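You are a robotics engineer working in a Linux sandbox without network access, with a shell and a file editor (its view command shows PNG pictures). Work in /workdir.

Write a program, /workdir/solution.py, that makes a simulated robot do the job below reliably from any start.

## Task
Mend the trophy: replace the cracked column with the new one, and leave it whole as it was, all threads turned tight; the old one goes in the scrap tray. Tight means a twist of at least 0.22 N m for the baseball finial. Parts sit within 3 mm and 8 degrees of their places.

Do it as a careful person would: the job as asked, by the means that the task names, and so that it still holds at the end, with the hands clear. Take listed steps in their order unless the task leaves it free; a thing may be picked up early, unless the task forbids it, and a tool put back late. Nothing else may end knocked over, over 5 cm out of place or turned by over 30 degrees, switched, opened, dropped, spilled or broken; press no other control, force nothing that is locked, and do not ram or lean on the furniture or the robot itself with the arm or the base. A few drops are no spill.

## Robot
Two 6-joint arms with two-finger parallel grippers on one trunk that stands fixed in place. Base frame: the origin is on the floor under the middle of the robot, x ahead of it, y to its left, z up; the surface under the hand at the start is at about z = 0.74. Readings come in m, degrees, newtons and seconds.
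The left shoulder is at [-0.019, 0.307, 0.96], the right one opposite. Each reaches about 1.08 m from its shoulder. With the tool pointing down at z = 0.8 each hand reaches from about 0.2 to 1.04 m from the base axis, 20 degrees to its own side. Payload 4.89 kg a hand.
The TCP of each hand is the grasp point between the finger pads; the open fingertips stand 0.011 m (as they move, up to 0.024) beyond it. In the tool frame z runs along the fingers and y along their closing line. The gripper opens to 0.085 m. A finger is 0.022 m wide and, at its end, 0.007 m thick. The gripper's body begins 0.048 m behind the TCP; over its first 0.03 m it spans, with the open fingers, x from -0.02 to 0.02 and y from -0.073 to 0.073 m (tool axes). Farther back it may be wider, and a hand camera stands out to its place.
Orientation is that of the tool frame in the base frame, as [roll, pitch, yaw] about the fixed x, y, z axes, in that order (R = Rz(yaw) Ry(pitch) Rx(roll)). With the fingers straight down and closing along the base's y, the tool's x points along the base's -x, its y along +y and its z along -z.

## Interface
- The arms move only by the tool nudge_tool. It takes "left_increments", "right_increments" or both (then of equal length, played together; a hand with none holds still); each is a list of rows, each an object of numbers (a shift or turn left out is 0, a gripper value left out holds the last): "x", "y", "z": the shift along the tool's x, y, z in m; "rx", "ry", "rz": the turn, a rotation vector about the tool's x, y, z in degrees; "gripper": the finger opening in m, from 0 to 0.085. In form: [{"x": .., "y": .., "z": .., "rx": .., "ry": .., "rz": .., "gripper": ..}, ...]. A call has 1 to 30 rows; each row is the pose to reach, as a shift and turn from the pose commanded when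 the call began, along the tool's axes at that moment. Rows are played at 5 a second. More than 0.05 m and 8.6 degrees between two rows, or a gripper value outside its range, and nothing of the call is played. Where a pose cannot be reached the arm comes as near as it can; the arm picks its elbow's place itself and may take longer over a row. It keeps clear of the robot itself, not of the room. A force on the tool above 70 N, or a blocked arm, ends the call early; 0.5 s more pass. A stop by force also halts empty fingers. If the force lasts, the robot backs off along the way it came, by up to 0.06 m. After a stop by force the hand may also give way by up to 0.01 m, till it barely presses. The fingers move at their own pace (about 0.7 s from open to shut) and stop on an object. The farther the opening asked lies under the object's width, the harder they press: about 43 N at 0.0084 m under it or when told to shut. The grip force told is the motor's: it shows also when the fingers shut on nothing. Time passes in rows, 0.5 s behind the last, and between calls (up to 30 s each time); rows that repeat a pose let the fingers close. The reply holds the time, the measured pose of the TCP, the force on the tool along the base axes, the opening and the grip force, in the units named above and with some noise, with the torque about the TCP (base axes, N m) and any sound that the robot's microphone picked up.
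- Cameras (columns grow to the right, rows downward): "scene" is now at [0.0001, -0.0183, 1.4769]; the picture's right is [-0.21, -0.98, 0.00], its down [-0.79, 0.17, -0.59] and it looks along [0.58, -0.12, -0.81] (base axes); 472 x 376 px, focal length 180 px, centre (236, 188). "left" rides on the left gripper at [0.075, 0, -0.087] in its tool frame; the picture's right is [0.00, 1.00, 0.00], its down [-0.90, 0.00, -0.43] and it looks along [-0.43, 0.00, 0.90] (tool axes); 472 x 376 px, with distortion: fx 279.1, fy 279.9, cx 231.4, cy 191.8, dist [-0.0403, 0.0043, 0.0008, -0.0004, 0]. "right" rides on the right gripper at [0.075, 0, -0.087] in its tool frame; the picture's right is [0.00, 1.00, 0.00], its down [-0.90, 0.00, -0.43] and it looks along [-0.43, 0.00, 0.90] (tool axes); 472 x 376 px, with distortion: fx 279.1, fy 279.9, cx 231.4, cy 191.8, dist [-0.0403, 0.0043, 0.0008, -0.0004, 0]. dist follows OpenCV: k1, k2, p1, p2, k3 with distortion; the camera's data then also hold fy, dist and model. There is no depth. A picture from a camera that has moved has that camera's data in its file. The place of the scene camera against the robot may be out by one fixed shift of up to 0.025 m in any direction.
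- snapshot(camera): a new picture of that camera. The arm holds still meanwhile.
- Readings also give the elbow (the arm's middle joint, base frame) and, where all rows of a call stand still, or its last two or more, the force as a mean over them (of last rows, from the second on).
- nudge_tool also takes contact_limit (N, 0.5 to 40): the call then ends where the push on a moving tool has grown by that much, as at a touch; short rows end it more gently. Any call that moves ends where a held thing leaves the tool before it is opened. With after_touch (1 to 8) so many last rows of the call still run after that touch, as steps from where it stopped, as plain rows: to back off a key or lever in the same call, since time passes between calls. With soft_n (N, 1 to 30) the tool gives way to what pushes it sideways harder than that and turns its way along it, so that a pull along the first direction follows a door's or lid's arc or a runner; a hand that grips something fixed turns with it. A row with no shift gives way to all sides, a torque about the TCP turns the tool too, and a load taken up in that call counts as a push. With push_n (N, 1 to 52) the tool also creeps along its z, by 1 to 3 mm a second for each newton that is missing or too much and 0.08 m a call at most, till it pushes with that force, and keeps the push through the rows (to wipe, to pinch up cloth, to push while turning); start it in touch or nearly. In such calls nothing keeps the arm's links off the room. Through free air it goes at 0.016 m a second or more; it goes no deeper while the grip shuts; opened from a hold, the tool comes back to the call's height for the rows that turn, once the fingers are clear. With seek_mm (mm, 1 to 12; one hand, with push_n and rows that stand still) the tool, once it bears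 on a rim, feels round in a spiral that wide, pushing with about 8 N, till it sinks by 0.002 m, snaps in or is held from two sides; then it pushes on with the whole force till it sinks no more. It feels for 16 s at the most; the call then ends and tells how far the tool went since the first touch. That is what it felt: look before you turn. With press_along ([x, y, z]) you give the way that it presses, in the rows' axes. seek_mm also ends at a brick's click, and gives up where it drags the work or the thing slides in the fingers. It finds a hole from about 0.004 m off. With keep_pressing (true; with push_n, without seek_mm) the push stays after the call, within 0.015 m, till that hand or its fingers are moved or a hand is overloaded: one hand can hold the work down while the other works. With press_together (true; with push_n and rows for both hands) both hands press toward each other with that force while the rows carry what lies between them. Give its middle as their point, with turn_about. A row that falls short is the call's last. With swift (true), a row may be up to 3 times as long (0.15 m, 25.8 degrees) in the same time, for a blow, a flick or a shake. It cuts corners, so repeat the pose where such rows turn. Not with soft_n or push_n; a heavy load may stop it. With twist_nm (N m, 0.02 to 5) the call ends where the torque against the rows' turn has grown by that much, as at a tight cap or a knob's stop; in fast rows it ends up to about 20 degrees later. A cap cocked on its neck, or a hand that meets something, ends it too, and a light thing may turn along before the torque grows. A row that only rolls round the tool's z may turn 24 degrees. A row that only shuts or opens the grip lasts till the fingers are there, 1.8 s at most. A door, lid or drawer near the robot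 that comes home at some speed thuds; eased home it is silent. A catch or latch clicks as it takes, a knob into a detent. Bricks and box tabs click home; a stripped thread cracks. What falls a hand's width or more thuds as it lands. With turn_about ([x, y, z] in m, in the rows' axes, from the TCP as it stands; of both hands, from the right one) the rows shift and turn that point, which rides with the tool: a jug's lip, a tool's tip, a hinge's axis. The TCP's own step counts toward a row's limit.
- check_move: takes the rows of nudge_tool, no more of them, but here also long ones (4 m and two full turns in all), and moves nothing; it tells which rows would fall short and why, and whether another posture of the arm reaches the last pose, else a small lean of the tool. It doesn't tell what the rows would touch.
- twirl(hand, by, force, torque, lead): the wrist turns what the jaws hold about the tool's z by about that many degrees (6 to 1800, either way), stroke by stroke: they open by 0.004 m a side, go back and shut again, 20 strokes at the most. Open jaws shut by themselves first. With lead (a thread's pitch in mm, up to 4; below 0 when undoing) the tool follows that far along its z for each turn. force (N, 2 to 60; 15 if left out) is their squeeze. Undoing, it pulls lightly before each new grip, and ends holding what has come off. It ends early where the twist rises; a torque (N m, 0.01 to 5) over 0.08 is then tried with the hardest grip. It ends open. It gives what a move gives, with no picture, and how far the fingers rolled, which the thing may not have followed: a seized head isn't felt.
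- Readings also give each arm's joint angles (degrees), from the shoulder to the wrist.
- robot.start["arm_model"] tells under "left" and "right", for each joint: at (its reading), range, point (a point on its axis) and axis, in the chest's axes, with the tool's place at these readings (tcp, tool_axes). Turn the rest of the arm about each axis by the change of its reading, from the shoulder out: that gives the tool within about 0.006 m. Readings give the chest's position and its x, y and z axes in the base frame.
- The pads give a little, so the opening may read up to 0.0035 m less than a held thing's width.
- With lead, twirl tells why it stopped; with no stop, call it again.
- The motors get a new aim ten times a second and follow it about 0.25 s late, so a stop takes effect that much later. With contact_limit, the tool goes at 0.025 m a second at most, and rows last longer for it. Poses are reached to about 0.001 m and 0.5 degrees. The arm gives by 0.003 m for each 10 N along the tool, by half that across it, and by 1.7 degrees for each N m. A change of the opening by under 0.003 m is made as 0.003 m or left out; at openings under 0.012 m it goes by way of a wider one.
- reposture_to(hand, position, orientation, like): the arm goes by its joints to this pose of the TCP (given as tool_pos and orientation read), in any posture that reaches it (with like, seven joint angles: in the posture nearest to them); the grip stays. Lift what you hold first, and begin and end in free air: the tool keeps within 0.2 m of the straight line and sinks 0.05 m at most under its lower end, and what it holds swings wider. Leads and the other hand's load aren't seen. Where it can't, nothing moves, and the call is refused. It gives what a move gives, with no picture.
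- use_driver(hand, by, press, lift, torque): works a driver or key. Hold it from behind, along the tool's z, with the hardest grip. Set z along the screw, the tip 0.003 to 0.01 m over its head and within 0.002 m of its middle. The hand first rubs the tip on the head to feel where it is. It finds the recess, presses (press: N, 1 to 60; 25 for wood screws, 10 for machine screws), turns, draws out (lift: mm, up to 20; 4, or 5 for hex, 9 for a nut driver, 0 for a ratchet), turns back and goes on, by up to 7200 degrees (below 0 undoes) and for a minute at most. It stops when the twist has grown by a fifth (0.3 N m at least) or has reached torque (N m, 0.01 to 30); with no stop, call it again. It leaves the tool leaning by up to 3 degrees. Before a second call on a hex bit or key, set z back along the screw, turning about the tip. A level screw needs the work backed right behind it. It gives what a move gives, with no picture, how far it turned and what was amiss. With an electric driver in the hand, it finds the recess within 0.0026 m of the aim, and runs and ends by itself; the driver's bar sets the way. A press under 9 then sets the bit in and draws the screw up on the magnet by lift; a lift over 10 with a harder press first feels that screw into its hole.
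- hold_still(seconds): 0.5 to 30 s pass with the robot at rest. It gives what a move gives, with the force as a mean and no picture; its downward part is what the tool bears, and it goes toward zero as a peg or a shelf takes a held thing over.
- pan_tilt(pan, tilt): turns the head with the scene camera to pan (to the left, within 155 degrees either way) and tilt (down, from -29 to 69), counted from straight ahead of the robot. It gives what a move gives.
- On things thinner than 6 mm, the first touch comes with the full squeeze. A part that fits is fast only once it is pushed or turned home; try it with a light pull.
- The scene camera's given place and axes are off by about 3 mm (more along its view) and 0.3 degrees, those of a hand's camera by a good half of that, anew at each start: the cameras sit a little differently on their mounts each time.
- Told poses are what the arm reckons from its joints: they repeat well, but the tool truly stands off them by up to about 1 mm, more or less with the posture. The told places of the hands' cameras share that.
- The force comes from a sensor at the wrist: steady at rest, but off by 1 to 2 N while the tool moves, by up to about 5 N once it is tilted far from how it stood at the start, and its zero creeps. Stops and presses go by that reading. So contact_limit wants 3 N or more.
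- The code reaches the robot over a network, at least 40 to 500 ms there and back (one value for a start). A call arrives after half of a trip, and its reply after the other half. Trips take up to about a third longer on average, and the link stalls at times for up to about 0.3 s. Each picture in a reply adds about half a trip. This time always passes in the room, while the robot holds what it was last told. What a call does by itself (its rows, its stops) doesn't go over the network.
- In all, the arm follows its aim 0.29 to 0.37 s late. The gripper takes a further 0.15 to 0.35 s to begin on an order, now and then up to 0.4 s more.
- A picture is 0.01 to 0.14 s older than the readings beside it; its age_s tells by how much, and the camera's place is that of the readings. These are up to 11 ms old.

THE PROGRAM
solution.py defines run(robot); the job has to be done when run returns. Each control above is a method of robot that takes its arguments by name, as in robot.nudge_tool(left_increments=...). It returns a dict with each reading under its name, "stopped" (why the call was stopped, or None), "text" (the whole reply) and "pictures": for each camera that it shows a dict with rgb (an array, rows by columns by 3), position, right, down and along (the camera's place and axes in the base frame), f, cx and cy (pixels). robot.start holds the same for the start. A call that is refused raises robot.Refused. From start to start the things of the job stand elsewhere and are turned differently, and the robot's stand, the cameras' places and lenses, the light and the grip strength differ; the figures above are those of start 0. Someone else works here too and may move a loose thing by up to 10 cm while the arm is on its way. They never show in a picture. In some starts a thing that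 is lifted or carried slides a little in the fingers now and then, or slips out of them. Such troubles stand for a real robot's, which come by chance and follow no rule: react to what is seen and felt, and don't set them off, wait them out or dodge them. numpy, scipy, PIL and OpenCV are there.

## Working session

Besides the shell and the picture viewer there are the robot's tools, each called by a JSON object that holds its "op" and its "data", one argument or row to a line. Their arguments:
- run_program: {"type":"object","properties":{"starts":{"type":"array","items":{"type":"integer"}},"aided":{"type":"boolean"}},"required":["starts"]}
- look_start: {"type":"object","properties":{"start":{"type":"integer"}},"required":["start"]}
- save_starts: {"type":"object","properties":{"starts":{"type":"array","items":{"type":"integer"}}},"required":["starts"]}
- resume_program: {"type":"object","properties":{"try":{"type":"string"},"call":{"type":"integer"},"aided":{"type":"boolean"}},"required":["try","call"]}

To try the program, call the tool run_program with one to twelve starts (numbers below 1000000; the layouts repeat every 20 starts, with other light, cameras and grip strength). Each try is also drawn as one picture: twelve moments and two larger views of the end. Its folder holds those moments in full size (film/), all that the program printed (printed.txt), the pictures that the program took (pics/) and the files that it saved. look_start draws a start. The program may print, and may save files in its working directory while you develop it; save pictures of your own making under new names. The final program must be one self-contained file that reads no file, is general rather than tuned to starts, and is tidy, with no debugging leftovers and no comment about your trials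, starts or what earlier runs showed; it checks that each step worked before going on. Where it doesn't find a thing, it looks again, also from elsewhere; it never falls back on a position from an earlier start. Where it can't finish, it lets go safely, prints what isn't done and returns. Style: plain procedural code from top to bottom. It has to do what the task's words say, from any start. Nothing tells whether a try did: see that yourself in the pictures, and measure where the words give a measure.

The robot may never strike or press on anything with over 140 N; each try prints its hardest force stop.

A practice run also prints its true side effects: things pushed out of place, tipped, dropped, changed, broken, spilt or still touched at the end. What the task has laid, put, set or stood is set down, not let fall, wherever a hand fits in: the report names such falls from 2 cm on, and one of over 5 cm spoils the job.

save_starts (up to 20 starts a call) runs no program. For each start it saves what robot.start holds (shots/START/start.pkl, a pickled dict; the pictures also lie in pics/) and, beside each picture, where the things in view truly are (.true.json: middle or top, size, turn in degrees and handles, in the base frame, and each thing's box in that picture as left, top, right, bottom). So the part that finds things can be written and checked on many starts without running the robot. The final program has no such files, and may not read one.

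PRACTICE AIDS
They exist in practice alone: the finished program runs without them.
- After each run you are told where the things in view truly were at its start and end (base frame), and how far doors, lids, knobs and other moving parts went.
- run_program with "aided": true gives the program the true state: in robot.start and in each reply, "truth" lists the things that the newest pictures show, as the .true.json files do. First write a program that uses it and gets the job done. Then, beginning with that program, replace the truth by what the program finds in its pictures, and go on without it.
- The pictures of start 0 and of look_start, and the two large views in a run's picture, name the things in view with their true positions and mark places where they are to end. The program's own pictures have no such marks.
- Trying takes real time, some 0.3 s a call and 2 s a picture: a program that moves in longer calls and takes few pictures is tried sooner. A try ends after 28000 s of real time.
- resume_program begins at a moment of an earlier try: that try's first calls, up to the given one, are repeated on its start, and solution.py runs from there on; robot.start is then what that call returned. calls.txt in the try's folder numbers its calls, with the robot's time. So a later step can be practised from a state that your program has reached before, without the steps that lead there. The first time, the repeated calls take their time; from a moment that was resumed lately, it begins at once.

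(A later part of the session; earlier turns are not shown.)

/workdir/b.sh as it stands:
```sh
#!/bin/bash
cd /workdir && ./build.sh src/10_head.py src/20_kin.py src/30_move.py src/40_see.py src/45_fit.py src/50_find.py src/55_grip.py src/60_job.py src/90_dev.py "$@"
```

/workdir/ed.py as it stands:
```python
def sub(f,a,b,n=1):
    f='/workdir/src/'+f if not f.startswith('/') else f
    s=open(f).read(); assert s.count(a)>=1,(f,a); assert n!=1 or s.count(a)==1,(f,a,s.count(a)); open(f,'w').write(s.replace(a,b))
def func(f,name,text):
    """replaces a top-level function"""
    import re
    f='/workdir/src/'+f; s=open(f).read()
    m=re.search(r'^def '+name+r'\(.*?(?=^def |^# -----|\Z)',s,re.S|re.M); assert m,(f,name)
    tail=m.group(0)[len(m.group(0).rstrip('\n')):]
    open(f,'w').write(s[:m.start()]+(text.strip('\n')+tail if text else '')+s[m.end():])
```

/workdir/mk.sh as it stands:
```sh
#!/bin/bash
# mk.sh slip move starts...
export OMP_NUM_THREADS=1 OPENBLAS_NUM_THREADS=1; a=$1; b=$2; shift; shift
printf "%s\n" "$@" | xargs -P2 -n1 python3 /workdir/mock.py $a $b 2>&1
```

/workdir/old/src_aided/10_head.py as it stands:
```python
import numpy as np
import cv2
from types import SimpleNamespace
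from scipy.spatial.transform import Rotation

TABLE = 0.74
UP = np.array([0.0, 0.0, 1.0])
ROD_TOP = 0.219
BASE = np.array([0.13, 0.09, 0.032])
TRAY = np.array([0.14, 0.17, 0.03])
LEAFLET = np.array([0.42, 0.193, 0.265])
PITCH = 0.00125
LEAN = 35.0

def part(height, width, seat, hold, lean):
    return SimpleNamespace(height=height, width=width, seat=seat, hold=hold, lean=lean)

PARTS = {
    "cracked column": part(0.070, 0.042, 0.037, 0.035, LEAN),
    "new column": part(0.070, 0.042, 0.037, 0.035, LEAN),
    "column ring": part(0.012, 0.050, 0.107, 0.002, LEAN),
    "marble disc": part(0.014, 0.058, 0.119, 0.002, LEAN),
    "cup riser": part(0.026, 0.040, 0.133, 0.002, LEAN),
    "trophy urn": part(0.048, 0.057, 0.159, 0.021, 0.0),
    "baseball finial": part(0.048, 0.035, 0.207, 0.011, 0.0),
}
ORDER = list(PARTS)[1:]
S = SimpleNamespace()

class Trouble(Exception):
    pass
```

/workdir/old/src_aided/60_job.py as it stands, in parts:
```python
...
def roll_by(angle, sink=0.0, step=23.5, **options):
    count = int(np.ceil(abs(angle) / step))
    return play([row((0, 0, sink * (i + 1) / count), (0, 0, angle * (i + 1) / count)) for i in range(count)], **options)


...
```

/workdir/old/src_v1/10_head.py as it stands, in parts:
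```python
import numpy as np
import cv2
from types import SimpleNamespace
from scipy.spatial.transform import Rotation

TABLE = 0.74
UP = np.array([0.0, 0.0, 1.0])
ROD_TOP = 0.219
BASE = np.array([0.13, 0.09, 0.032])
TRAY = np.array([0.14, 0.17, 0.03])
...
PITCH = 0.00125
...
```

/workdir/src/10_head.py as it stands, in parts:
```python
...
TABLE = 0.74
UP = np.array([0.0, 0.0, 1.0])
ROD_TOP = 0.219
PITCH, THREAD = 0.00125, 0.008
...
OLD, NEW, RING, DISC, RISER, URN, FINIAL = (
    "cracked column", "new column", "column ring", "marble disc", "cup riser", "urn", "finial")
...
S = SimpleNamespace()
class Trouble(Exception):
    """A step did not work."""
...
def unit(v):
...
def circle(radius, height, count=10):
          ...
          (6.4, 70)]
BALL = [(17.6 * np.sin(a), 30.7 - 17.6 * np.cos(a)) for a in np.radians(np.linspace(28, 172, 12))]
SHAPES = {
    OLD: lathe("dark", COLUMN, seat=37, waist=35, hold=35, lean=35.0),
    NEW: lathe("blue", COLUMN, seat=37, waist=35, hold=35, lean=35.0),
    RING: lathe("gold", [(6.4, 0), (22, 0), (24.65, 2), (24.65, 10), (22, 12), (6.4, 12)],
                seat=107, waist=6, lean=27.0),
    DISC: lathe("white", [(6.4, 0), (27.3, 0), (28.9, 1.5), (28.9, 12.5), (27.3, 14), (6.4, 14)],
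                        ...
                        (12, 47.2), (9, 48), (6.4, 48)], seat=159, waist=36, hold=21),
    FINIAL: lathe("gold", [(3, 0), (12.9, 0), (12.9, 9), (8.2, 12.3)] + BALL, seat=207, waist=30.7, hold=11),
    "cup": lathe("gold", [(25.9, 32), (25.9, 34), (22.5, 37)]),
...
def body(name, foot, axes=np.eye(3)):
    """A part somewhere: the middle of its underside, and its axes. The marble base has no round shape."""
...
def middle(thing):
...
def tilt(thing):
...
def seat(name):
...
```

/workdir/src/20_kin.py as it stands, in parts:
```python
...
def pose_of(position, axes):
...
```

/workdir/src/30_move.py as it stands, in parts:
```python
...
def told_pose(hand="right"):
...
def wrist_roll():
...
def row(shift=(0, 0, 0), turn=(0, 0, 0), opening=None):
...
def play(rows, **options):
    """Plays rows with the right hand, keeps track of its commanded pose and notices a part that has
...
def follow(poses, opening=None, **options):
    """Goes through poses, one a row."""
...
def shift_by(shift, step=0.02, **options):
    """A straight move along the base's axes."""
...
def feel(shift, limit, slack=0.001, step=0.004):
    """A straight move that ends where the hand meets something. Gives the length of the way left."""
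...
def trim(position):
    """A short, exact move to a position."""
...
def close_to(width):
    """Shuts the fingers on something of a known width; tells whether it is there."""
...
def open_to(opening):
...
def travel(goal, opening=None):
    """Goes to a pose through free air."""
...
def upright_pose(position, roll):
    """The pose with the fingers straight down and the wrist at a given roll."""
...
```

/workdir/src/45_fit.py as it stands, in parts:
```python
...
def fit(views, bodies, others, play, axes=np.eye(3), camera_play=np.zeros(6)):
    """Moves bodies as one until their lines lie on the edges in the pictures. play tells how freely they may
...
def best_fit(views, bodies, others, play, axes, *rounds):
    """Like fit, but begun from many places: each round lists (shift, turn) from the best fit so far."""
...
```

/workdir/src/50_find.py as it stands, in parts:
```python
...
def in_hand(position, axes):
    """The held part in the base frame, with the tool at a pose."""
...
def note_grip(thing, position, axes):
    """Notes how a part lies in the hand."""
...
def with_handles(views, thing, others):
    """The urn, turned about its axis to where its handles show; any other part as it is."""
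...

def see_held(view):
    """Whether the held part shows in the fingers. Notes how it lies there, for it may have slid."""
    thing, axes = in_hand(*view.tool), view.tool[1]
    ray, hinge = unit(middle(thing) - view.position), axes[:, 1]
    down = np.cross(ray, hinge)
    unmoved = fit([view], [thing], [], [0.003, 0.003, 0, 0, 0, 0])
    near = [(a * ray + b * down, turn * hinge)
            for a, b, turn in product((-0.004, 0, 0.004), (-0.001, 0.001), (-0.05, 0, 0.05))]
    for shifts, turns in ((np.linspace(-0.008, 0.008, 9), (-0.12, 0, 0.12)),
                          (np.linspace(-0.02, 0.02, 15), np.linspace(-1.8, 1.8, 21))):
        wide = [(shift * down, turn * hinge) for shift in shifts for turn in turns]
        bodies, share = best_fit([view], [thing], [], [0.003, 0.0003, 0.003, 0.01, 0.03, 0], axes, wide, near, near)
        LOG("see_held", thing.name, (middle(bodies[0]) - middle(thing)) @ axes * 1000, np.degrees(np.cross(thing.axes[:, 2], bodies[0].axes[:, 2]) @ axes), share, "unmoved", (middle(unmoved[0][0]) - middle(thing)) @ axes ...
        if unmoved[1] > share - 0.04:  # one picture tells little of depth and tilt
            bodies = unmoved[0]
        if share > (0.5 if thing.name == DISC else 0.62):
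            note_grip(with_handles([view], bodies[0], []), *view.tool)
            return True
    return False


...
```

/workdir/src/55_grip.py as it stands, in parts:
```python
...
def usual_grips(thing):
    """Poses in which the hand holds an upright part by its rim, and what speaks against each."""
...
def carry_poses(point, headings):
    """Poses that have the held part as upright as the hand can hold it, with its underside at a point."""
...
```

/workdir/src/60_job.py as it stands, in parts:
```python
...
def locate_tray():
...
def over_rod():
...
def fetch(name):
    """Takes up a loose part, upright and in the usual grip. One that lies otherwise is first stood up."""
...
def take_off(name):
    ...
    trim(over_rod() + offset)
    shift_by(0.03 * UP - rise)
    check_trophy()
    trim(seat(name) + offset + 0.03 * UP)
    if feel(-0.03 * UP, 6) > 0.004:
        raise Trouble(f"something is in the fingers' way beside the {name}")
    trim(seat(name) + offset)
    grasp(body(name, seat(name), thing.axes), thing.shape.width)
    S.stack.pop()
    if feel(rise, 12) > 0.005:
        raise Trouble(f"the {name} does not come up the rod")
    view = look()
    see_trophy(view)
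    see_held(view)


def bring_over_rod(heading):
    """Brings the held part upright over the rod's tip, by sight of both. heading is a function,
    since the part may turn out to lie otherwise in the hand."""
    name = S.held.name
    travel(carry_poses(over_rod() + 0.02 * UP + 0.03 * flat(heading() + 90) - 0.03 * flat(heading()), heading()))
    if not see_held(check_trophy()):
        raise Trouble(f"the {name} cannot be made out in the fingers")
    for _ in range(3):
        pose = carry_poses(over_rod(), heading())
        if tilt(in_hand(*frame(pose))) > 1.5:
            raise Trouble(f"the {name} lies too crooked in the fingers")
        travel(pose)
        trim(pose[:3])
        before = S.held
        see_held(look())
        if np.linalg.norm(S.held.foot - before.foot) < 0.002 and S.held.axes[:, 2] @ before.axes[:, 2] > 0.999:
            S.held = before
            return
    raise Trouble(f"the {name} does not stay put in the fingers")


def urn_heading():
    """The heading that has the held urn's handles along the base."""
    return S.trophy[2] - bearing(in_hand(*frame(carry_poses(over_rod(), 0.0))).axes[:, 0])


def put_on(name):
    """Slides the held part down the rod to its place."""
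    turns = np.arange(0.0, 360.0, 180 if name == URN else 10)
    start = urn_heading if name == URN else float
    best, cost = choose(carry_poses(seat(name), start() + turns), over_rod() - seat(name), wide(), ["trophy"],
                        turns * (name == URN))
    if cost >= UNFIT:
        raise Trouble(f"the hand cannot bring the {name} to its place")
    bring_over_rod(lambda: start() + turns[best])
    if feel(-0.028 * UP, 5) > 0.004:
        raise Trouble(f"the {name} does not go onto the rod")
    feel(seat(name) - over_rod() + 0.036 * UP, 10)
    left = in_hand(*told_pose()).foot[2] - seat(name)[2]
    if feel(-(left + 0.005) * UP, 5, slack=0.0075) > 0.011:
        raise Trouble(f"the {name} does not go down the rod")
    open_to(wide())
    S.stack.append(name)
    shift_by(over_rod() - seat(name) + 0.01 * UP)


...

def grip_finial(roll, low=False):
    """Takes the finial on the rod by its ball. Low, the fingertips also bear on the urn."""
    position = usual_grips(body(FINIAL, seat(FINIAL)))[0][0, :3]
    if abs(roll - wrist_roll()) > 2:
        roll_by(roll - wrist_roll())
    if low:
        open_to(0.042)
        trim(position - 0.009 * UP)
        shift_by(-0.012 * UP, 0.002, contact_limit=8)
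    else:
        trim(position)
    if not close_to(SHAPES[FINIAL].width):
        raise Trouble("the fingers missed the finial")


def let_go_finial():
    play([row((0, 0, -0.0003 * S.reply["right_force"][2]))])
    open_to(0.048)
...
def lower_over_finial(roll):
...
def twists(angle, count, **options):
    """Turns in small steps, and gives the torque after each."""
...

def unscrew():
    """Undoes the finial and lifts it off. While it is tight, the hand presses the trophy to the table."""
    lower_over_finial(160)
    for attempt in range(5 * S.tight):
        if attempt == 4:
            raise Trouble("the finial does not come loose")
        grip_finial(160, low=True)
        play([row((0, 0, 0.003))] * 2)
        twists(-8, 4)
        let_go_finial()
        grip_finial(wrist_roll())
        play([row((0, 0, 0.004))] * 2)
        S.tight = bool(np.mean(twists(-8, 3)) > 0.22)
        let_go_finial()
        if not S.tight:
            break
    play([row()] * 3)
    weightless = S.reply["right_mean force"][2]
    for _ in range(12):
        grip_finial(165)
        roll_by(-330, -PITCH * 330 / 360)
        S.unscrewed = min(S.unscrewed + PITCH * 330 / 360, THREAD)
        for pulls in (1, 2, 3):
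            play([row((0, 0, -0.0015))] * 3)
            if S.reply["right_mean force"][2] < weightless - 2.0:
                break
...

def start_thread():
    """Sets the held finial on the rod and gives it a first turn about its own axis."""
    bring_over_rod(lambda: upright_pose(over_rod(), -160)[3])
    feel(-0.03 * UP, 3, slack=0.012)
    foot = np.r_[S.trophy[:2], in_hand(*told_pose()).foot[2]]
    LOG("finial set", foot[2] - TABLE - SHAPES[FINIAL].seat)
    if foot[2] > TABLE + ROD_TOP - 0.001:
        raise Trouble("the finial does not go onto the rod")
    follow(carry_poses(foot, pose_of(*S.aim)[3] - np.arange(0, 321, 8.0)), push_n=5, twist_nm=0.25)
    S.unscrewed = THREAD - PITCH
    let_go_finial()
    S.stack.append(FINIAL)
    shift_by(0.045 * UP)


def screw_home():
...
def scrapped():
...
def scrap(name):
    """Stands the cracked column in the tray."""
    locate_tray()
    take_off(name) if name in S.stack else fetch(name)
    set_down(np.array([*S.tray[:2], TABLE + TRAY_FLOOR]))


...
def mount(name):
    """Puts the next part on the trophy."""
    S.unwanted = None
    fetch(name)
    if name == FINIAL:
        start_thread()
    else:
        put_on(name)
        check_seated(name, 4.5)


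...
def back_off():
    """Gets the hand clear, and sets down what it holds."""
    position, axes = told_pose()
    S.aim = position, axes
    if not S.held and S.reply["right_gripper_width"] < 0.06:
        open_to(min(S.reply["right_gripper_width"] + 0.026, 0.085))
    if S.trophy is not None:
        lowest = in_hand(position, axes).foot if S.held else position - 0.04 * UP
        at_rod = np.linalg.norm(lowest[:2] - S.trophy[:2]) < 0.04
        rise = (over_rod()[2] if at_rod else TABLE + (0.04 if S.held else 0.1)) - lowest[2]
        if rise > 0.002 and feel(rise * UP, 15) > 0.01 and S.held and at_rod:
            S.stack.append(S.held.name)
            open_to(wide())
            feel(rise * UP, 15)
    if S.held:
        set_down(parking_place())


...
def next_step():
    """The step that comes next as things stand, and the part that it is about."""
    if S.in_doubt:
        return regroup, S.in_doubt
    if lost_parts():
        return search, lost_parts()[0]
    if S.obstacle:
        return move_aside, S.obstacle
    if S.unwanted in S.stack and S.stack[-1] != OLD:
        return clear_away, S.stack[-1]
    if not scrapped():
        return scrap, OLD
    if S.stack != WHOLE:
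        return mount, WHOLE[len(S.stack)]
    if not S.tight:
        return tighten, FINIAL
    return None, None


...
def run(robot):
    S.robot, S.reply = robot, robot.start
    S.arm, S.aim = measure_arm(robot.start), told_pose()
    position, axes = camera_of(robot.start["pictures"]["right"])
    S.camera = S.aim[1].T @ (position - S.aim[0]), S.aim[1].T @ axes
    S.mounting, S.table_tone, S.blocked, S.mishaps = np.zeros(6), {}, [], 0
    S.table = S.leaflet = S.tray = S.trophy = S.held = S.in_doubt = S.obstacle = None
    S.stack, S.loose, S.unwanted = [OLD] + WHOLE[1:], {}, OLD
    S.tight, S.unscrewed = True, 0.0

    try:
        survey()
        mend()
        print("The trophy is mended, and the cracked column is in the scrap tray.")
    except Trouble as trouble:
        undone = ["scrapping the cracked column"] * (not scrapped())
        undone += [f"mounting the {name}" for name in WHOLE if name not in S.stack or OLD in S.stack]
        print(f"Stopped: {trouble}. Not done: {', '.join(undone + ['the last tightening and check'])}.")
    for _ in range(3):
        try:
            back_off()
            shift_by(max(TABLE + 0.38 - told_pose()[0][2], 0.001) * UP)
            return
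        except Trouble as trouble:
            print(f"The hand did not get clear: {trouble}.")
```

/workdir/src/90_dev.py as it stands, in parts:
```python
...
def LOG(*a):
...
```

View /workdir/my/h12.png

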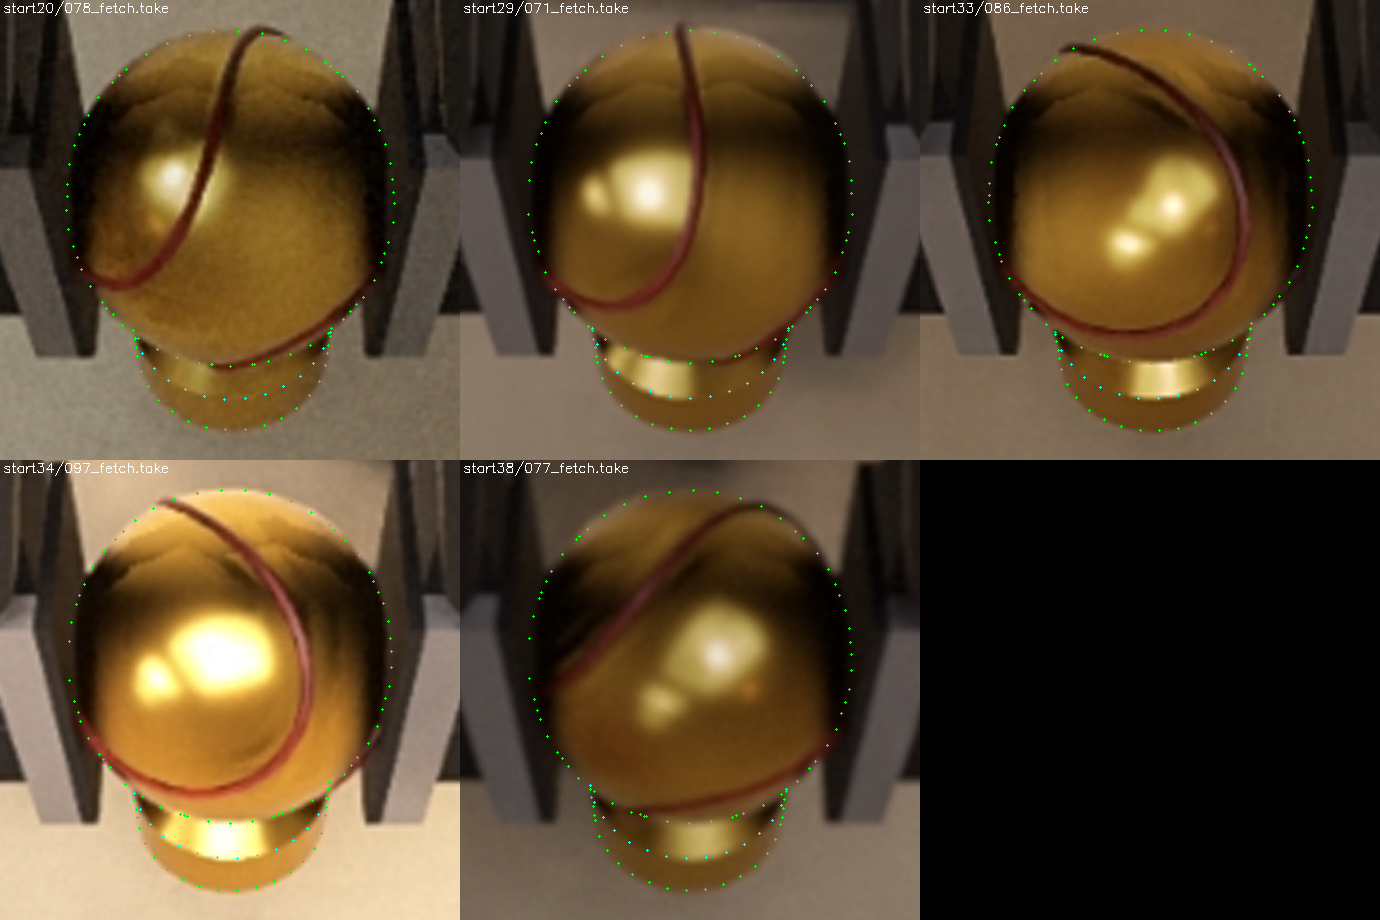

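```bash
cd /workdir && python3 - <<'E'
from ed import *
sub('10_head.py','BALL = [(17.6 * np.sin(a), 30.7 - 17.6 * np.cos(a))','BALL = [(17.75 * np.sin(a), 30.4 - 17.75 * np.cos(a))')
sub('10_head.py','(12.9, 9), (8.2, 12.3)] + BALL, seat=207, waist=30.7','(12.9, 8.7), (8.2, 12.3)] + BALL, seat=207, waist=30.4')
func('50_find.py','see_held','''
def alike(first, second, shift, angle):
    """Whether two sightings of a part differ by less than a shift and a tilt."""
    return (np.linalg.norm(middle(first) - middle(second)) < shift
            and first.axes[:, 2] @ second.axes[:, 2] > np.cos(np.radians(angle)))


def see_held(view):
    """Whether the held part shows in the fingers. Notes how it lies there, for it may have slid."""
    thing, axes = in_hand(*view.tool), view.tool[1]
    ray, hinge = unit(middle(thing) - view.position), axes[:, 1]
    down = np.cross(ray, hinge)
    near = [(a * ray + b * down, turn * hinge)
            for a, b, turn in product((-0.004, 0, 0.004), (-0.001, 0.001), (-0.05, 0, 0.05))]
    for shifts, turns in ((np.linspace(-0.008, 0.008, 9), (-0.12, 0, 0.12)),
                          (np.linspace(-0.02, 0.02, 15), np.linspace(-1.8, 1.8, 21))):
        wide = [(shift * down, turn * hinge) for shift in shifts for turn in turns]
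        (seen,), share = best_fit([view], [thing], [], [0.003, 0.0003, 0.003, 0.01, 0.03, 0], axes, wide, near, near)
        LOG("see_held", thing.name, (middle(seen) - middle(thing)) @ axes * 1000, np.degrees(np.cross(thing.axes[:, 2], seen.axes[:, 2]) @ axes), share)
        if share > (0.5 if thing.name == DISC else 0.62):
            if thing.name == FINIAL and alike(seen, thing, 0.003, 4.5):  # a ball shows little of its depth and tilt
                (seen,), _ = fit([view], [thing], [], [0.003, 0.003, 0, 0, 0, 0])
            note_grip(with_handles([view], seen, []), *view.tool)
            return True
    return False
''')
sub('60_job.py','''        if np.linalg.norm(S.held.foot - before.foot) < 0.002 and S.held.axes[:, 2] @ before.axes[:, 2] > 0.999:
            S.held = before
            return
''','''        if alike(S.held, before, 0.002, 2.0):
            return
''')
sub('60_job.py','''        travel(pose)
        trim(pose[:3])
        before = S.held
''','''        travel(pose)
        before = S.held
''')
sub('60_job.py','''def urn_heading():''','''def lower_onto_rod(depth):
    """Lowers the held part gently until the rod is some depth inside it. Where it lands on the rod's tip
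    instead, tries all around that place."""
    foot, heading = S.held.foot, pose_of(*S.aim)[3]
    for miss in np.vstack([np.zeros(3), circle(0.0015, 0, 6), circle(0.003, 0, 8)]):
        S.held.foot = foot + miss @ S.aim[1]
        above = carry_poses(seat("rod") + (ROD_TOP + 0.004) * UP, heading)[:3]
        trim(above)
        feel(-(depth + 0.009) * UP, 3, step=0.001)
        LOG("probe", miss * 1000, (in_hand(*told_pose()).foot - seat("rod") - ROD_TOP * UP) * 1000)
        if rod_inside() > depth:
            return
        shift_by((above[2] - told_pose()[0][2]) * UP)
    raise Trouble(f"the {S.held.name} does not go onto the rod")


def rod_inside():
    """How far the held part's underside is below the rod's tip."""
    return TABLE + ROD_TOP - in_hand(*told_pose()).foot[2]


def urn_heading():''')
sub('60_job.py','''    if feel(-0.028 * UP, 5) > 0.004:
        raise Trouble(f"the {name} does not go onto the rod")
    feel(seat(name) - over_rod() + 0.036 * UP, 10)
    left = in_hand(*told_pose()).foot[2] - seat(name)[2]
    if feel(-(left + 0.005) * UP, 5, slack=0.0075) > 0.011:
        raise Trouble(f"the {name} does not go down the rod")
''','''    lower_onto_rod(0.008)
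    length = ROD_TOP - SHAPES[name].seat
    feel((rod_inside() - length + 0.006) * UP, 10)
    if feel((rod_inside() - length - 0.005) * UP, 5, slack=0.0075, step=0.002) > 0.011:
        raise Trouble(f"the {name} does not go down the rod")
''')
func('60_job.py','start_thread','''
def start_thread():
    """Sets the held finial on the rod and gives it a first turn about its own axis."""
    bring_over_rod(lambda: upright_pose(over_rod(), -160)[3])
    lower_onto_rod(0.0023)
    foot = seat("rod") + (ROD_TOP - rod_inside()) * UP
    follow(carry_poses(foot, pose_of(*S.aim)[3] - np.arange(0, 321, 8.0)), push_n=5, twist_nm=0.25)
    LOG("finial turned", rod_inside())
    if rod_inside() < 0.003:
        raise Trouble("the finial does not take the thread")
    S.unscrewed = THREAD - PITCH
    let_go_finial()
    S.stack.append(FINIAL)
    shift_by(0.045 * UP)
''')
func('60_job.py','grip_finial','''
def grip_finial(roll, low=False):
    """Takes the finial on the rod by its ball. Low, the fingertips also bear on the urn."""
    position = usual_grips(body(FINIAL, seat(FINIAL)))[0][0, :3]
    if told_pose()[0][2] < position[2] - 0.005:
        trim(position)
    if abs(roll - wrist_roll()) > 2:
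        roll_by(roll - wrist_roll())
    if low:
        open_to(0.042)
        trim(position - 0.009 * UP)
        shift_by(-0.012 * UP, 0.002, contact_limit=8)
    else:
        trim(position)
    if not close_to(SHAPES[FINIAL].width):
        raise Trouble("the fingers missed the finial")
''')
sub('60_job.py','''def unscrew():
    """Undoes the finial and lifts it off. While it is tight, the hand presses the trophy to the table."""
    lower_over_finial(160)
    for attempt in range(5 * S.tight):
        if attempt == 4:
            raise Trouble("the finial does not come loose")
        grip_finial(160, low=True)
        play([row((0, 0, 0.003))] * 2)
        twists(-8, 4)
        let_go_finial()
        grip_finial(wrist_roll())
        play([row((0, 0, 0.004))] * 2)
        S.tight = bool(np.mean(twists(-8, 3)) > 0.22)
        let_go_finial()
        if not S.tight:
            break
    play([row()] * 3)
''','''def loosen():
    """Breaks the tight finial loose, pressing the trophy to the table. The low grip is for a stubborn one."""
    for low in (False, True) * 4 + (False,):
        grip_finial(160, low)
        play([row((0, 0, 0.003 if low else 0.004))] * 2)
        torques = twists(-8, 5)
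        LOG("loosen", low, torques)
        let_go_finial()
        if not low and np.mean(torques[-3:]) < 0.16:
            S.tight = False
            return
    raise Trouble("the finial does not come loose")


def unscrew():
    """Undoes the finial and lifts it off."""
    lower_over_finial(160)
    if S.tight:
        loosen()
    play([row()] * 3)
''')
sub('60_job.py','''feel(rise * UP, 15) > 0.01 and S.held and at_rod:
            S.stack.append(S.held.name)
            open_to(wide())
            feel(rise * UP, 15)''','''feel(rise * UP, 8) > 0.01 and S.held and at_rod:
            S.stack.append(S.held.name)
            open_to(wide())
            feel(rise * UP, 8)''')
sub('60_job.py','''    """Stands the cracked column in the tray."""
    locate_tray()
''','''    """Stands the cracked column in the tray."""
    S.fallen = None
    locate_tray()
''')
sub('60_job.py','''    if not scrapped():
        return scrap, OLD
''','''    if not scrapped() or S.fallen == OLD:
        return scrap, OLD
''')
sub('60_job.py','''        S.stack.pop()
    S.in_doubt = None
''','''        S.stack.pop()
    if S.fallen in S.stack and S.unwanted is None:  # it has slid down the rod, and is put on anew
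        S.unwanted = S.fallen
    S.in_doubt = None
''')
sub('60_job.py','''    S.unwanted = None
    fetch(name)''','''    S.unwanted = S.fallen = None
    fetch(name)''')
sub('60_job.py','S.held = S.in_doubt = S.obstacle = None','S.held = S.fallen = S.in_doubt = S.obstacle = None')
E
./b.sh && (time ./mk.sh 0.004 0.003 0 1 2 3) 2>&1 | cut -c1-700
```

```text
1763 solution.py
0 FAIL sim 416 calls 153 pics 58 cpu 47 room -0.013 gap 0.003 205 | 230:SLIP marble disc; 230:landed marble disc [ 0.482 -0.51   0.747] 0; 266:SLIP column ring; 266:landed column ring [ 0.511 -0.294  0.746] 0 | marble disc slipped out of the fingers. column ring slipped out of the fingers. fingers cannot get at the column ring. fingers cannot get at the column ring. fingers cannot get at the column ring. fingers cannot get at the column ring. fingers cannot get at the column ring. fingers cannot get at the column ring. fingers cannot get at the column ring. fingers cannot get at the column ring. Stopped: the fingers cannot get at the column ring. Not done: mounting the column ring, mounting 
1 OK sim 743 calls 304 pics 97 cpu 61 room 0.01 gap 0.003 575 | 307:MOVED cup riser [ 0.038 -0.015  0.   ]; 351:MOVED column ring [-0.016  0.035  0.   ]; 547:SLIP finial; 547:landed finial [ 0.409 -0.183  0.757] 82 | column ring is not where it was. cup riser is not where it was. finial slipped out of the fingers. done 
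2 OK sim 974 calls 385 pics 140 cpu 113 room -0.003 gap -0.004 638 | 42:MOVED new column [ 0.066 -0.031  0.   ]; 432:SLIP marble disc; 432:landed marble disc [ 0.454 -0.137  0.747] 0; 457:MOVED urn [ 0.029 -0.01   0.   ]; 505:SLIP cup riser; 505:let fall on rod cup riser 0.0696; 540:SLIP cup riser; 540:landed cup riser [0.355 0.098 0.758] 105; 590:set down tilted cup riser 27; 734:SLIP urn; 734:let fall on rod urn 0.0109; 743:MOVED finial [0.012 0.039 0.   ] | new column is not where it was. marble disc slipped out of the fingers. cup riser slipped out of the fingers. cup riser slipped out of the fingers. cup riser does not stand where it was set down. urn is not where it was. urn slipped ou
3 OK sim 1077 calls 409 pics 156 cpu 139 room -0.009 gap 0.001 804 | 190:SLIP cup riser; 190:let fall on rod cup riser 0.0118; 220:SLIP cup riser; 220:landed cup riser [0.421 0.008 0.753] 0; 324:SLIP cracked column; 324:landed cracked column [0.42  0.066 0.775] 0; 327:MOVED cup riser [-0.058  0.016  0.   ]; 395:SLIP new column; 395:landed new column [ 0.419 -0.05   0.761] 90; 515:SLIP column ring; 515:let fall on rod column ring 0.0453; 551:SLIP column ring; 551:landed column ring [ 0.514 -0.357  0.746] 0; 630:SLIP marble disc; 630:let fall on rod marble disc 0.0719; 780:SLIP cup riser; 780:landed cup riser [ 0.408 -0.017  0.758] 105; 808:SLIP cup riser; 808:la | cup riser slipped out of the

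real	3m23.649s
user	6m0.856s
sys	0m0.785s
```

```bash
cd /workdir; ls; wc -l src/*; cat b.sh; cat src/10_head.py src/20_kin.py
```

```text
__pycache__
b.sh
ba.pkl
ba.py
build.sh
data.py
ed.py
explore1.py
explore2.py
explore3.py
explore4.py
explore5.py
gs.py
h1.py
h10.py
h11.py
h12.py
h2.py
h3.py
h4.py
h5.py
h6.py
h7.py
h8.py
h9.py
kin0.py
lg.sh
lib0.py
mk.sh
mock.py
mont.py
my
old
pics
runs
shapes0.py
shots
solution.py
src
start0
t1.py
t10.py
t11.py
t12.py
t13.py
t14.py
t15.py
t16.py
t17.py
t18.py
t19.py
t2.py
t20.py
t3.py
t4.py
t5.py
t6.py
t6r.py
t7.py
t8.py
t8r.sh
t9.py
t_kin.py
t_scene.py
tq.py
tr.sh
v2.py
vis0.py
vlib.py
x6.py
x7.py
x8.py
  141 src/10_head.py
  145 src/20_kin.py
  185 src/30_move.py
  163 src/40_see.py
  172 src/45_fit.py
  198 src/50_find.py
  130 src/55_grip.py
  593 src/60_job.py
   36 src/90_dev.py
 1763 total
#!/bin/bash
cd /workdir && ./build.sh src/10_head.py src/20_kin.py src/30_move.py src/40_see.py src/45_fit.py src/50_find.py src/55_grip.py src/60_job.py src/90_dev.py "$@"
"""Mends the trophy: takes it apart down to the cracked column, scraps that, and builds it up on the new one."""
from collections import Counter
from itertools import product
from types import SimpleNamespace

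import cv2
import numpy as np
from scipy.spatial.transform import Rotation

TABLE = 0.74
UP = np.array([0.0, 0.0, 1.0])
ROD_TOP = 0.219
PITCH, THREAD = 0.00125, 0.008
BASE = np.array([0.13, 0.09, 0.032])
TOP = np.array([0.71, 1.28, 0.0])
TRAY = np.array([0.14, 0.17, 0.03])
TRAY_FLOOR = 0.004
LEAFLET = np.array([0.42, 0.193, 0.265])
LEANS = (-65.0, 45.0)  # how far the hand can lean near the table
APPROACH = 0.08
UNFIT = 1e5  # the cost of a pose that cannot be used

OLD, NEW, RING, DISC, RISER, URN, FINIAL = (
    "cracked column", "new column", "column ring", "marble disc", "cup riser", "urn", "finial")
WHOLE = [NEW, RING, DISC, RISER, URN, FINIAL]

# What is known of the robot and the table as the job goes on.
S = SimpleNamespace()


class Trouble(Exception):
    """A step did not work."""


# ---------------------------------------------------------------- the parts

def wrap(angle, period=360.0):
    return (angle + period / 2) % period - period / 2


def flat(heading):
    a = np.radians(heading)
    return np.stack([np.cos(a), np.sin(a), 0 * a], -1)


def unit(v):
    return v / np.maximum(np.linalg.norm(v, axis=-1, keepdims=True), 1e-9)


def turned(yaw):
    return np.column_stack([flat(yaw), flat(yaw + 90), UP])


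def bearing(v):
    return np.degrees(np.arctan2(v[..., 1], v[..., 0]))


def circle(radius, height, count=10):
    return radius * flat(np.arange(count) * 360.0 / count) + height * UP


def rectangle(length, width, height, count=5):
    t = np.linspace(-1, 1, count)
    sides = [(t, 0 * t + s) for s in (-1, 1)] + [(0 * t + s, t) for s in (-1, 1)]
    return np.vstack([np.stack([u * length / 2, v * width / 2, 0 * t + height], -1) for u, v in sides])


def lathe(colour, outline, seat=0, waist=0, hold=0, lean=0.0):
    """A round solid from its outline (radius, height), going up from the foot; lengths are given in mm.
    seat is the height of its foot in the trophy, waist the height at which it is widest. In the usual
    grip the fingers lean by lean and their lowest corner is at the height hold."""
    outline = np.array(outline, float) / 1000
    outline = np.vstack([[0, outline[0, 1]], outline, [0, outline[-1, 1]]])
    step = np.diff(outline, axis=0)
    normal = unit(step[:, ::-1] * [1, -1])
    bend = np.degrees(np.arccos(np.clip((normal[1:] * normal[:-1]).sum(1), -1, 1)))
    rings, walls = [], []
    for i, (radius, height) in enumerate(outline[1:-1]):
        count = max(int(radius / 0.0004), 16)
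        drawn = not 0.5 < bend[i] < 40  # sharp corners show as lines, and so do bands on a straight wall
        rings += [(radius, height, *normal[i], *normal[i + 1], drawn, 360.0 * k / count) for k in range(count)]
    for start, along, out in zip(outline, step, normal):
        count = int(np.linalg.norm(along) / 0.0025 + 0.7) if abs(out[0]) > 0.05 else 0
        walls += [(*(start + along * (k + 0.5) / count), *out, side) for k in range(count) for side in (-1, 1)]
    heights = np.linspace(outline[0, 1], outline[-1, 1], 100)
    radii = np.interp(np.clip(heights, heights[0] + 1e-6, heights[-1] - 1e-6), outline[:, 1], outline[:, 0])
    return SimpleNamespace(
        colour=colour, outline=outline, rings=np.array(rings).T, walls=np.array(walls).T, heights=heights,
        radii=radii, height=heights[-1], width=2 * radii.max(), two_faced=np.abs(radii - radii[::-1]).max() < 0.001,
        seat=seat / 1000, waist=waist / 1000, hold=hold / 1000, lean=lean)


COLUMN = [(6.4, 0), (20, 0), (20.9, 1), (20.9, 3.9), (20.9, 8.1), (20.9, 61.9), (20.9, 66.1), (20.9, 69), (20, 70),
          (6.4, 70)]
BALL = [(17.75 * np.sin(a), 30.4 - 17.75 * np.cos(a)) for a in np.radians(np.linspace(28, 172, 12))]
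SHAPES = {
    OLD: lathe("dark", COLUMN, seat=37, waist=35, hold=35, lean=35.0),
    NEW: lathe("blue", COLUMN, seat=37, waist=35, hold=35, lean=35.0),
    RING: lathe("gold", [(6.4, 0), (22, 0), (24.65, 2), (24.65, 10), (22, 12), (6.4, 12)],
                seat=107, waist=6, lean=27.0),
    DISC: lathe("white", [(6.4, 0), (27.3, 0), (28.9, 1.5), (28.9, 12.5), (27.3, 14), (6.4, 14)],
                seat=119, waist=7, lean=27.0),
    RISER: lathe("gold", [(6.4, 0), (19.8, 0), (19.8, 9), (10.8, 14), (10.8, 22.5), (14.9, 24), (14.9, 26), (6.4, 26)],
                 seat=133, waist=6, lean=27.0),
    URN: lathe("gold", [(6.4, 0), (15, 0), (14.5, 2), (12, 5.5), (18.5, 11), (24.7, 21), (28.3, 38), (20, 43.6),
                        (12, 47.2), (9, 48), (6.4, 48)], seat=159, waist=36, hold=21),
    FINIAL: lathe("gold", [(3, 0), (12.9, 0), (12.9, 8.7), (8.2, 12.3)] + BALL, seat=207, waist=30.4, hold=11),
    "cup": lathe("gold", [(25.9, 32), (25.9, 34), (22.5, 37)]),
    "rod": lathe(None, [(2.9, 37), (2.9, 196), (2.9, 217.6), (1.9, 218.6)]),
}
# Points along the middle of the urn's two handles.
HANDLES = np.array([(side * r, 0, z) for side in (-1, 1) for r, z in
                    [(31, 34.5), (36, 35), (41, 33), (43, 29), (42.5, 24), (39, 19), (33, 15.5), (27, 14)]]) / 1000


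def body(name, foot, axes=np.eye(3)):
    """A part somewhere: the middle of its underside, and its axes. The marble base has no round shape."""
    return SimpleNamespace(name=name, shape=SHAPES.get(name), foot=np.array(foot, float), axes=axes)


def middle(thing):
    return thing.foot + thing.axes[:, 2] * thing.shape.height / 2


def tilt(thing):
    return np.degrees(np.arctan2(np.hypot(*thing.axes[:2, 2]), thing.axes[2, 2]))


def underside(thing):
    """The height of a part's lowest point."""
    radii, heights = thing.shape.outline.T
    return thing.foot[2] + (heights * thing.axes[2, 2] - radii * np.hypot(*thing.axes[:2, 2])).min()


def seat(name):
    return np.array([*S.trophy[:2], TABLE + SHAPES[name].seat + S.unscrewed * (name == FINIAL)])


def trophy_bodies():
    axes = turned(S.trophy[2])
    return [body("base", seat("rod"), axes)] + [body(name, seat(name), axes) for name in ["cup", "rod"] + S.stack]


# ---------------------------------------------------------------- the arm and the room it needs

FINGERS_DOWN = np.diag([-1.0, 1.0, -1.0])


def frame(pose):
    """Position and tool axes of a pose (x, y, z, heading, lean, bank). The fingers point down and lean
    toward the heading, with the camera behind them; bank tips their closing line out of the level."""
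    pose = np.asarray(pose, float)
    angles = pose[..., [3, 5, 4]].reshape(-1, 3) * [1, 1, -1]
    axes = Rotation.from_euler("ZXY", angles, degrees=True).as_matrix() @ FINGERS_DOWN
    return pose[..., :3], axes.reshape(pose.shape[:-1] + (3, 3))


def pose_of(position, axes):
    heading, bank, lean = Rotation.from_matrix(axes @ FINGERS_DOWN).as_euler("ZXY", degrees=True).T
    return np.concatenate([position, np.stack([heading, -lean, bank], -1)], -1)


def finger_reach(width):
    """How far the fingertips stand beyond the TCP at an opening."""
    return np.sqrt(0.0571 ** 2 - (width / 2 - 0.0049) ** 2) - 0.032


def measure_arm(start):
    model = start["arm_model"]["right"]
    p = np.array(model["point"]) + start["chest position"]
    tcp = np.array(model["tcp"]) + start["chest position"]
    n = np.array(model["axis"][1])
    return SimpleNamespace(
        base=p[0], upper=np.linalg.norm(np.cross(p[3] - p[1], n)), fore=np.linalg.norm(np.cross(p[4] - p[3], n)),
        side=(p[5] - p[0]) @ n, wrist=abs((p[6] - p[5]) @ model["axis"][5]), tool=abs((tcp - p[5]) @ model["axis"][6]))


def arm_at(poses):
    """For each pose: room left to the arm's own limits (m), the wrist's roll, and points of the arm."""
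    arm = S.arm
    p, axes = frame(poses)
    hand = p - arm.tool * axes[..., 2]
    out = hand - arm.base
    radius = np.maximum(np.hypot(out[..., 0], out[..., 1]), arm.side + 1e-6)
    swing = bearing(out) - np.degrees(np.arcsin(arm.side / radius))
    ahead, side = flat(swing), flat(swing + 90)
    link = unit(np.cross(axes[..., 2], side))
    roll = np.degrees(np.arctan2(-(link * axes[..., 1]).sum(-1), -(link * axes[..., 0]).sum(-1)))
    wrist = hand - arm.wrist * link - arm.side * side
    reach = np.linalg.norm(wrist - arm.base, axis=-1)
    forward = ((wrist - arm.base) * ahead).sum(-1)
    rise = np.arctan2(wrist[..., 2] - arm.base[2], forward)
    rise = rise + np.arccos(np.clip((arm.upper ** 2 + reach ** 2 - arm.fore ** 2) / (2 * arm.upper * reach), -1, 1))
    elbow = arm.base + arm.upper * (ahead * np.cos(rise)[..., None] + UP * np.sin(rise)[..., None])
    shoulder = arm.base + arm.side * side
    camera = p + axes @ np.array([0.08, 0.0, -0.1])
    left_arm = [np.linalg.norm(q[..., :2] - [0.06, 0.25], axis=-1) - 0.26 for q in (hand, hand - arm.wrist * link, camera)]
    room = np.min([reach - 0.195, arm.upper + arm.fore - 0.04 - reach, forward - 0.14,
                   np.linalg.norm(hand - shoulder, axis=-1) - 0.24,
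                   np.linalg.norm(camera - shoulder, axis=-1) - 0.25, *left_arm], axis=0)
    points = np.stack([hand, hand - arm.wrist * link, wrist, wrist + 0.25 * (elbow - wrist)], -2)
    return room, -roll, points


def hand_spheres(opening):
    """Spheres (x, y, z, radius) in the tool frame that cover the gripper and its camera."""
    tip, half = finger_reach(opening), opening / 2
    side = [(x, half + 0.0035, tip - back, 0.0055) for x in (-0.007, 0.007) for back in (0.004, 0.013)]
    side += [(0, half + 0.006, tip - 0.026, 0.013), (0, half + 0.010, tip - 0.050, 0.020),
             (0, half / 2 + 0.032, -0.070, 0.022)]
    behind = [(0, 0, -0.07, 0.028), (0, 0, -0.11, 0.04), (0, 0, -0.15, 0.045), (0, 0, -0.195, 0.05),
              (0.08, 0, -0.098, 0.028), (0.045, 0, -0.12, 0.025)]
    return np.array(side + [(x, -y, z, r) for x, y, z, r in side] + behind)


def load_spheres():
    """The same for the part in the hand."""
    thing = S.held
    points = [circle(radius, height, 8) for radius in (0.004, thing.shape.width / 2 - 0.005)
              for height in (0.006, thing.shape.height - 0.006)]
    points = thing.foot + np.vstack(points + [HANDLES] * (thing.name == URN)) @ thing.axes.T
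    return np.column_stack([points, np.full(len(points), 0.006)])


def solid_distance(*gaps):
    """Distance to a solid, from the distances beyond its faces."""
    gaps = np.array(gaps)
    return np.linalg.norm(np.maximum(gaps, 0), axis=0) + np.minimum(gaps.max(0), 0)


def box_gaps(points, place, size):
    """Distances beyond the sides and the top of a box that stands on the table at (x, y, yaw)."""
    local = (points - [place[0], place[1], TABLE]) @ turned(place[2])
    return np.abs(local[..., 0]) - size[0] / 2, np.abs(local[..., 1]) - size[1] / 2, local[..., 2] - size[2]


def inland(points):
    """How far points lie inside the table's edge."""
    return -np.maximum(*box_gaps(points, S.table, TOP)[:2])


def body_distance(points, thing):
    if thing.shape is None:
        return solid_distance(*box_gaps(points, S.trophy, BASE))
    x, y, z = np.moveaxis((points - thing.foot) @ thing.axes, -1, 0)
    half = thing.shape.height / 2
    gap = solid_distance(np.hypot(x, y) - thing.shape.width / 2, np.abs(z - half) - half)
    if thing.name == URN:
        gap = np.minimum(gap, solid_distance(np.abs(x) - 0.046, np.abs(y) - 0.005, np.abs(z - 0.025) - 0.014))
    return gap


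def distance(points, ignore=()):
    """Distance from points to the nearest of the table, the things known on it, the walls behind it and
    to its right, and the robot's stand."""
    x, y, z = np.moveaxis(points, -1, 0)
    things = list(S.loose.values()) + ([] if S.trophy is None or "trophy" in ignore else trophy_bodies())
    gaps = [body_distance(points, thing) for thing in things if thing.name not in ignore]
    gaps += [z - TABLE + ("table" in ignore), solid_distance(x - 0.17, z - 0.81)]
    if S.table is not None:
        gaps += [S.table[0] + TOP[0] / 2 + 0.03 - x, y - S.table[1] + TOP[1] / 2 + 0.2]
    if S.leaflet is not None:
        back = flat(S.leaflet[2] + 90)
        foot = np.append(S.leaflet[:2], TABLE) - LEAFLET[1] / 2 * back
        gaps.append(np.maximum(solid_distance(*box_gaps(points, S.leaflet, LEAFLET)),
                               (points - foot) @ unit(UP - 1.9 * back)))
    if S.tray is not None and "tray" not in ignore:
        along, across, above = box_gaps(points, S.tray, TRAY)
        gaps.append(solid_distance(np.abs(np.maximum(along, across) + 0.004) - 0.004, above))
    return np.min(gaps, axis=0)


def clearance(poses, opening, ignore=(), loaded=False):
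    """For each pose: the least gap between the arm, with its load, and the things around it."""
    p, axes = frame(poses)
    spheres = np.vstack([hand_spheres(opening)] + ([load_spheres()] if loaded else []))
    points = p[..., None, :] + np.einsum("...ij,kj->...ki", axes, spheres[:, :3])
    gap = (distance(points, ignore) - spheres[:, 3]).min(-1)
    return np.minimum(gap, (distance(arm_at(poses)[2]) - 0.068).min(-1))


def near_mishap(poses):
    """For each pose: how near (0 to 1) it is to one in which something went wrong."""
    gaps = poses[..., None, :] - np.reshape(S.blocked, (-1, 6))
    far = np.hypot(np.linalg.norm(gaps[..., :3], axis=-1) / 0.08, np.linalg.norm(wrap(gaps[..., 3:]), axis=-1) / 60)
    return (1 - far).max(-1, initial=0)
```

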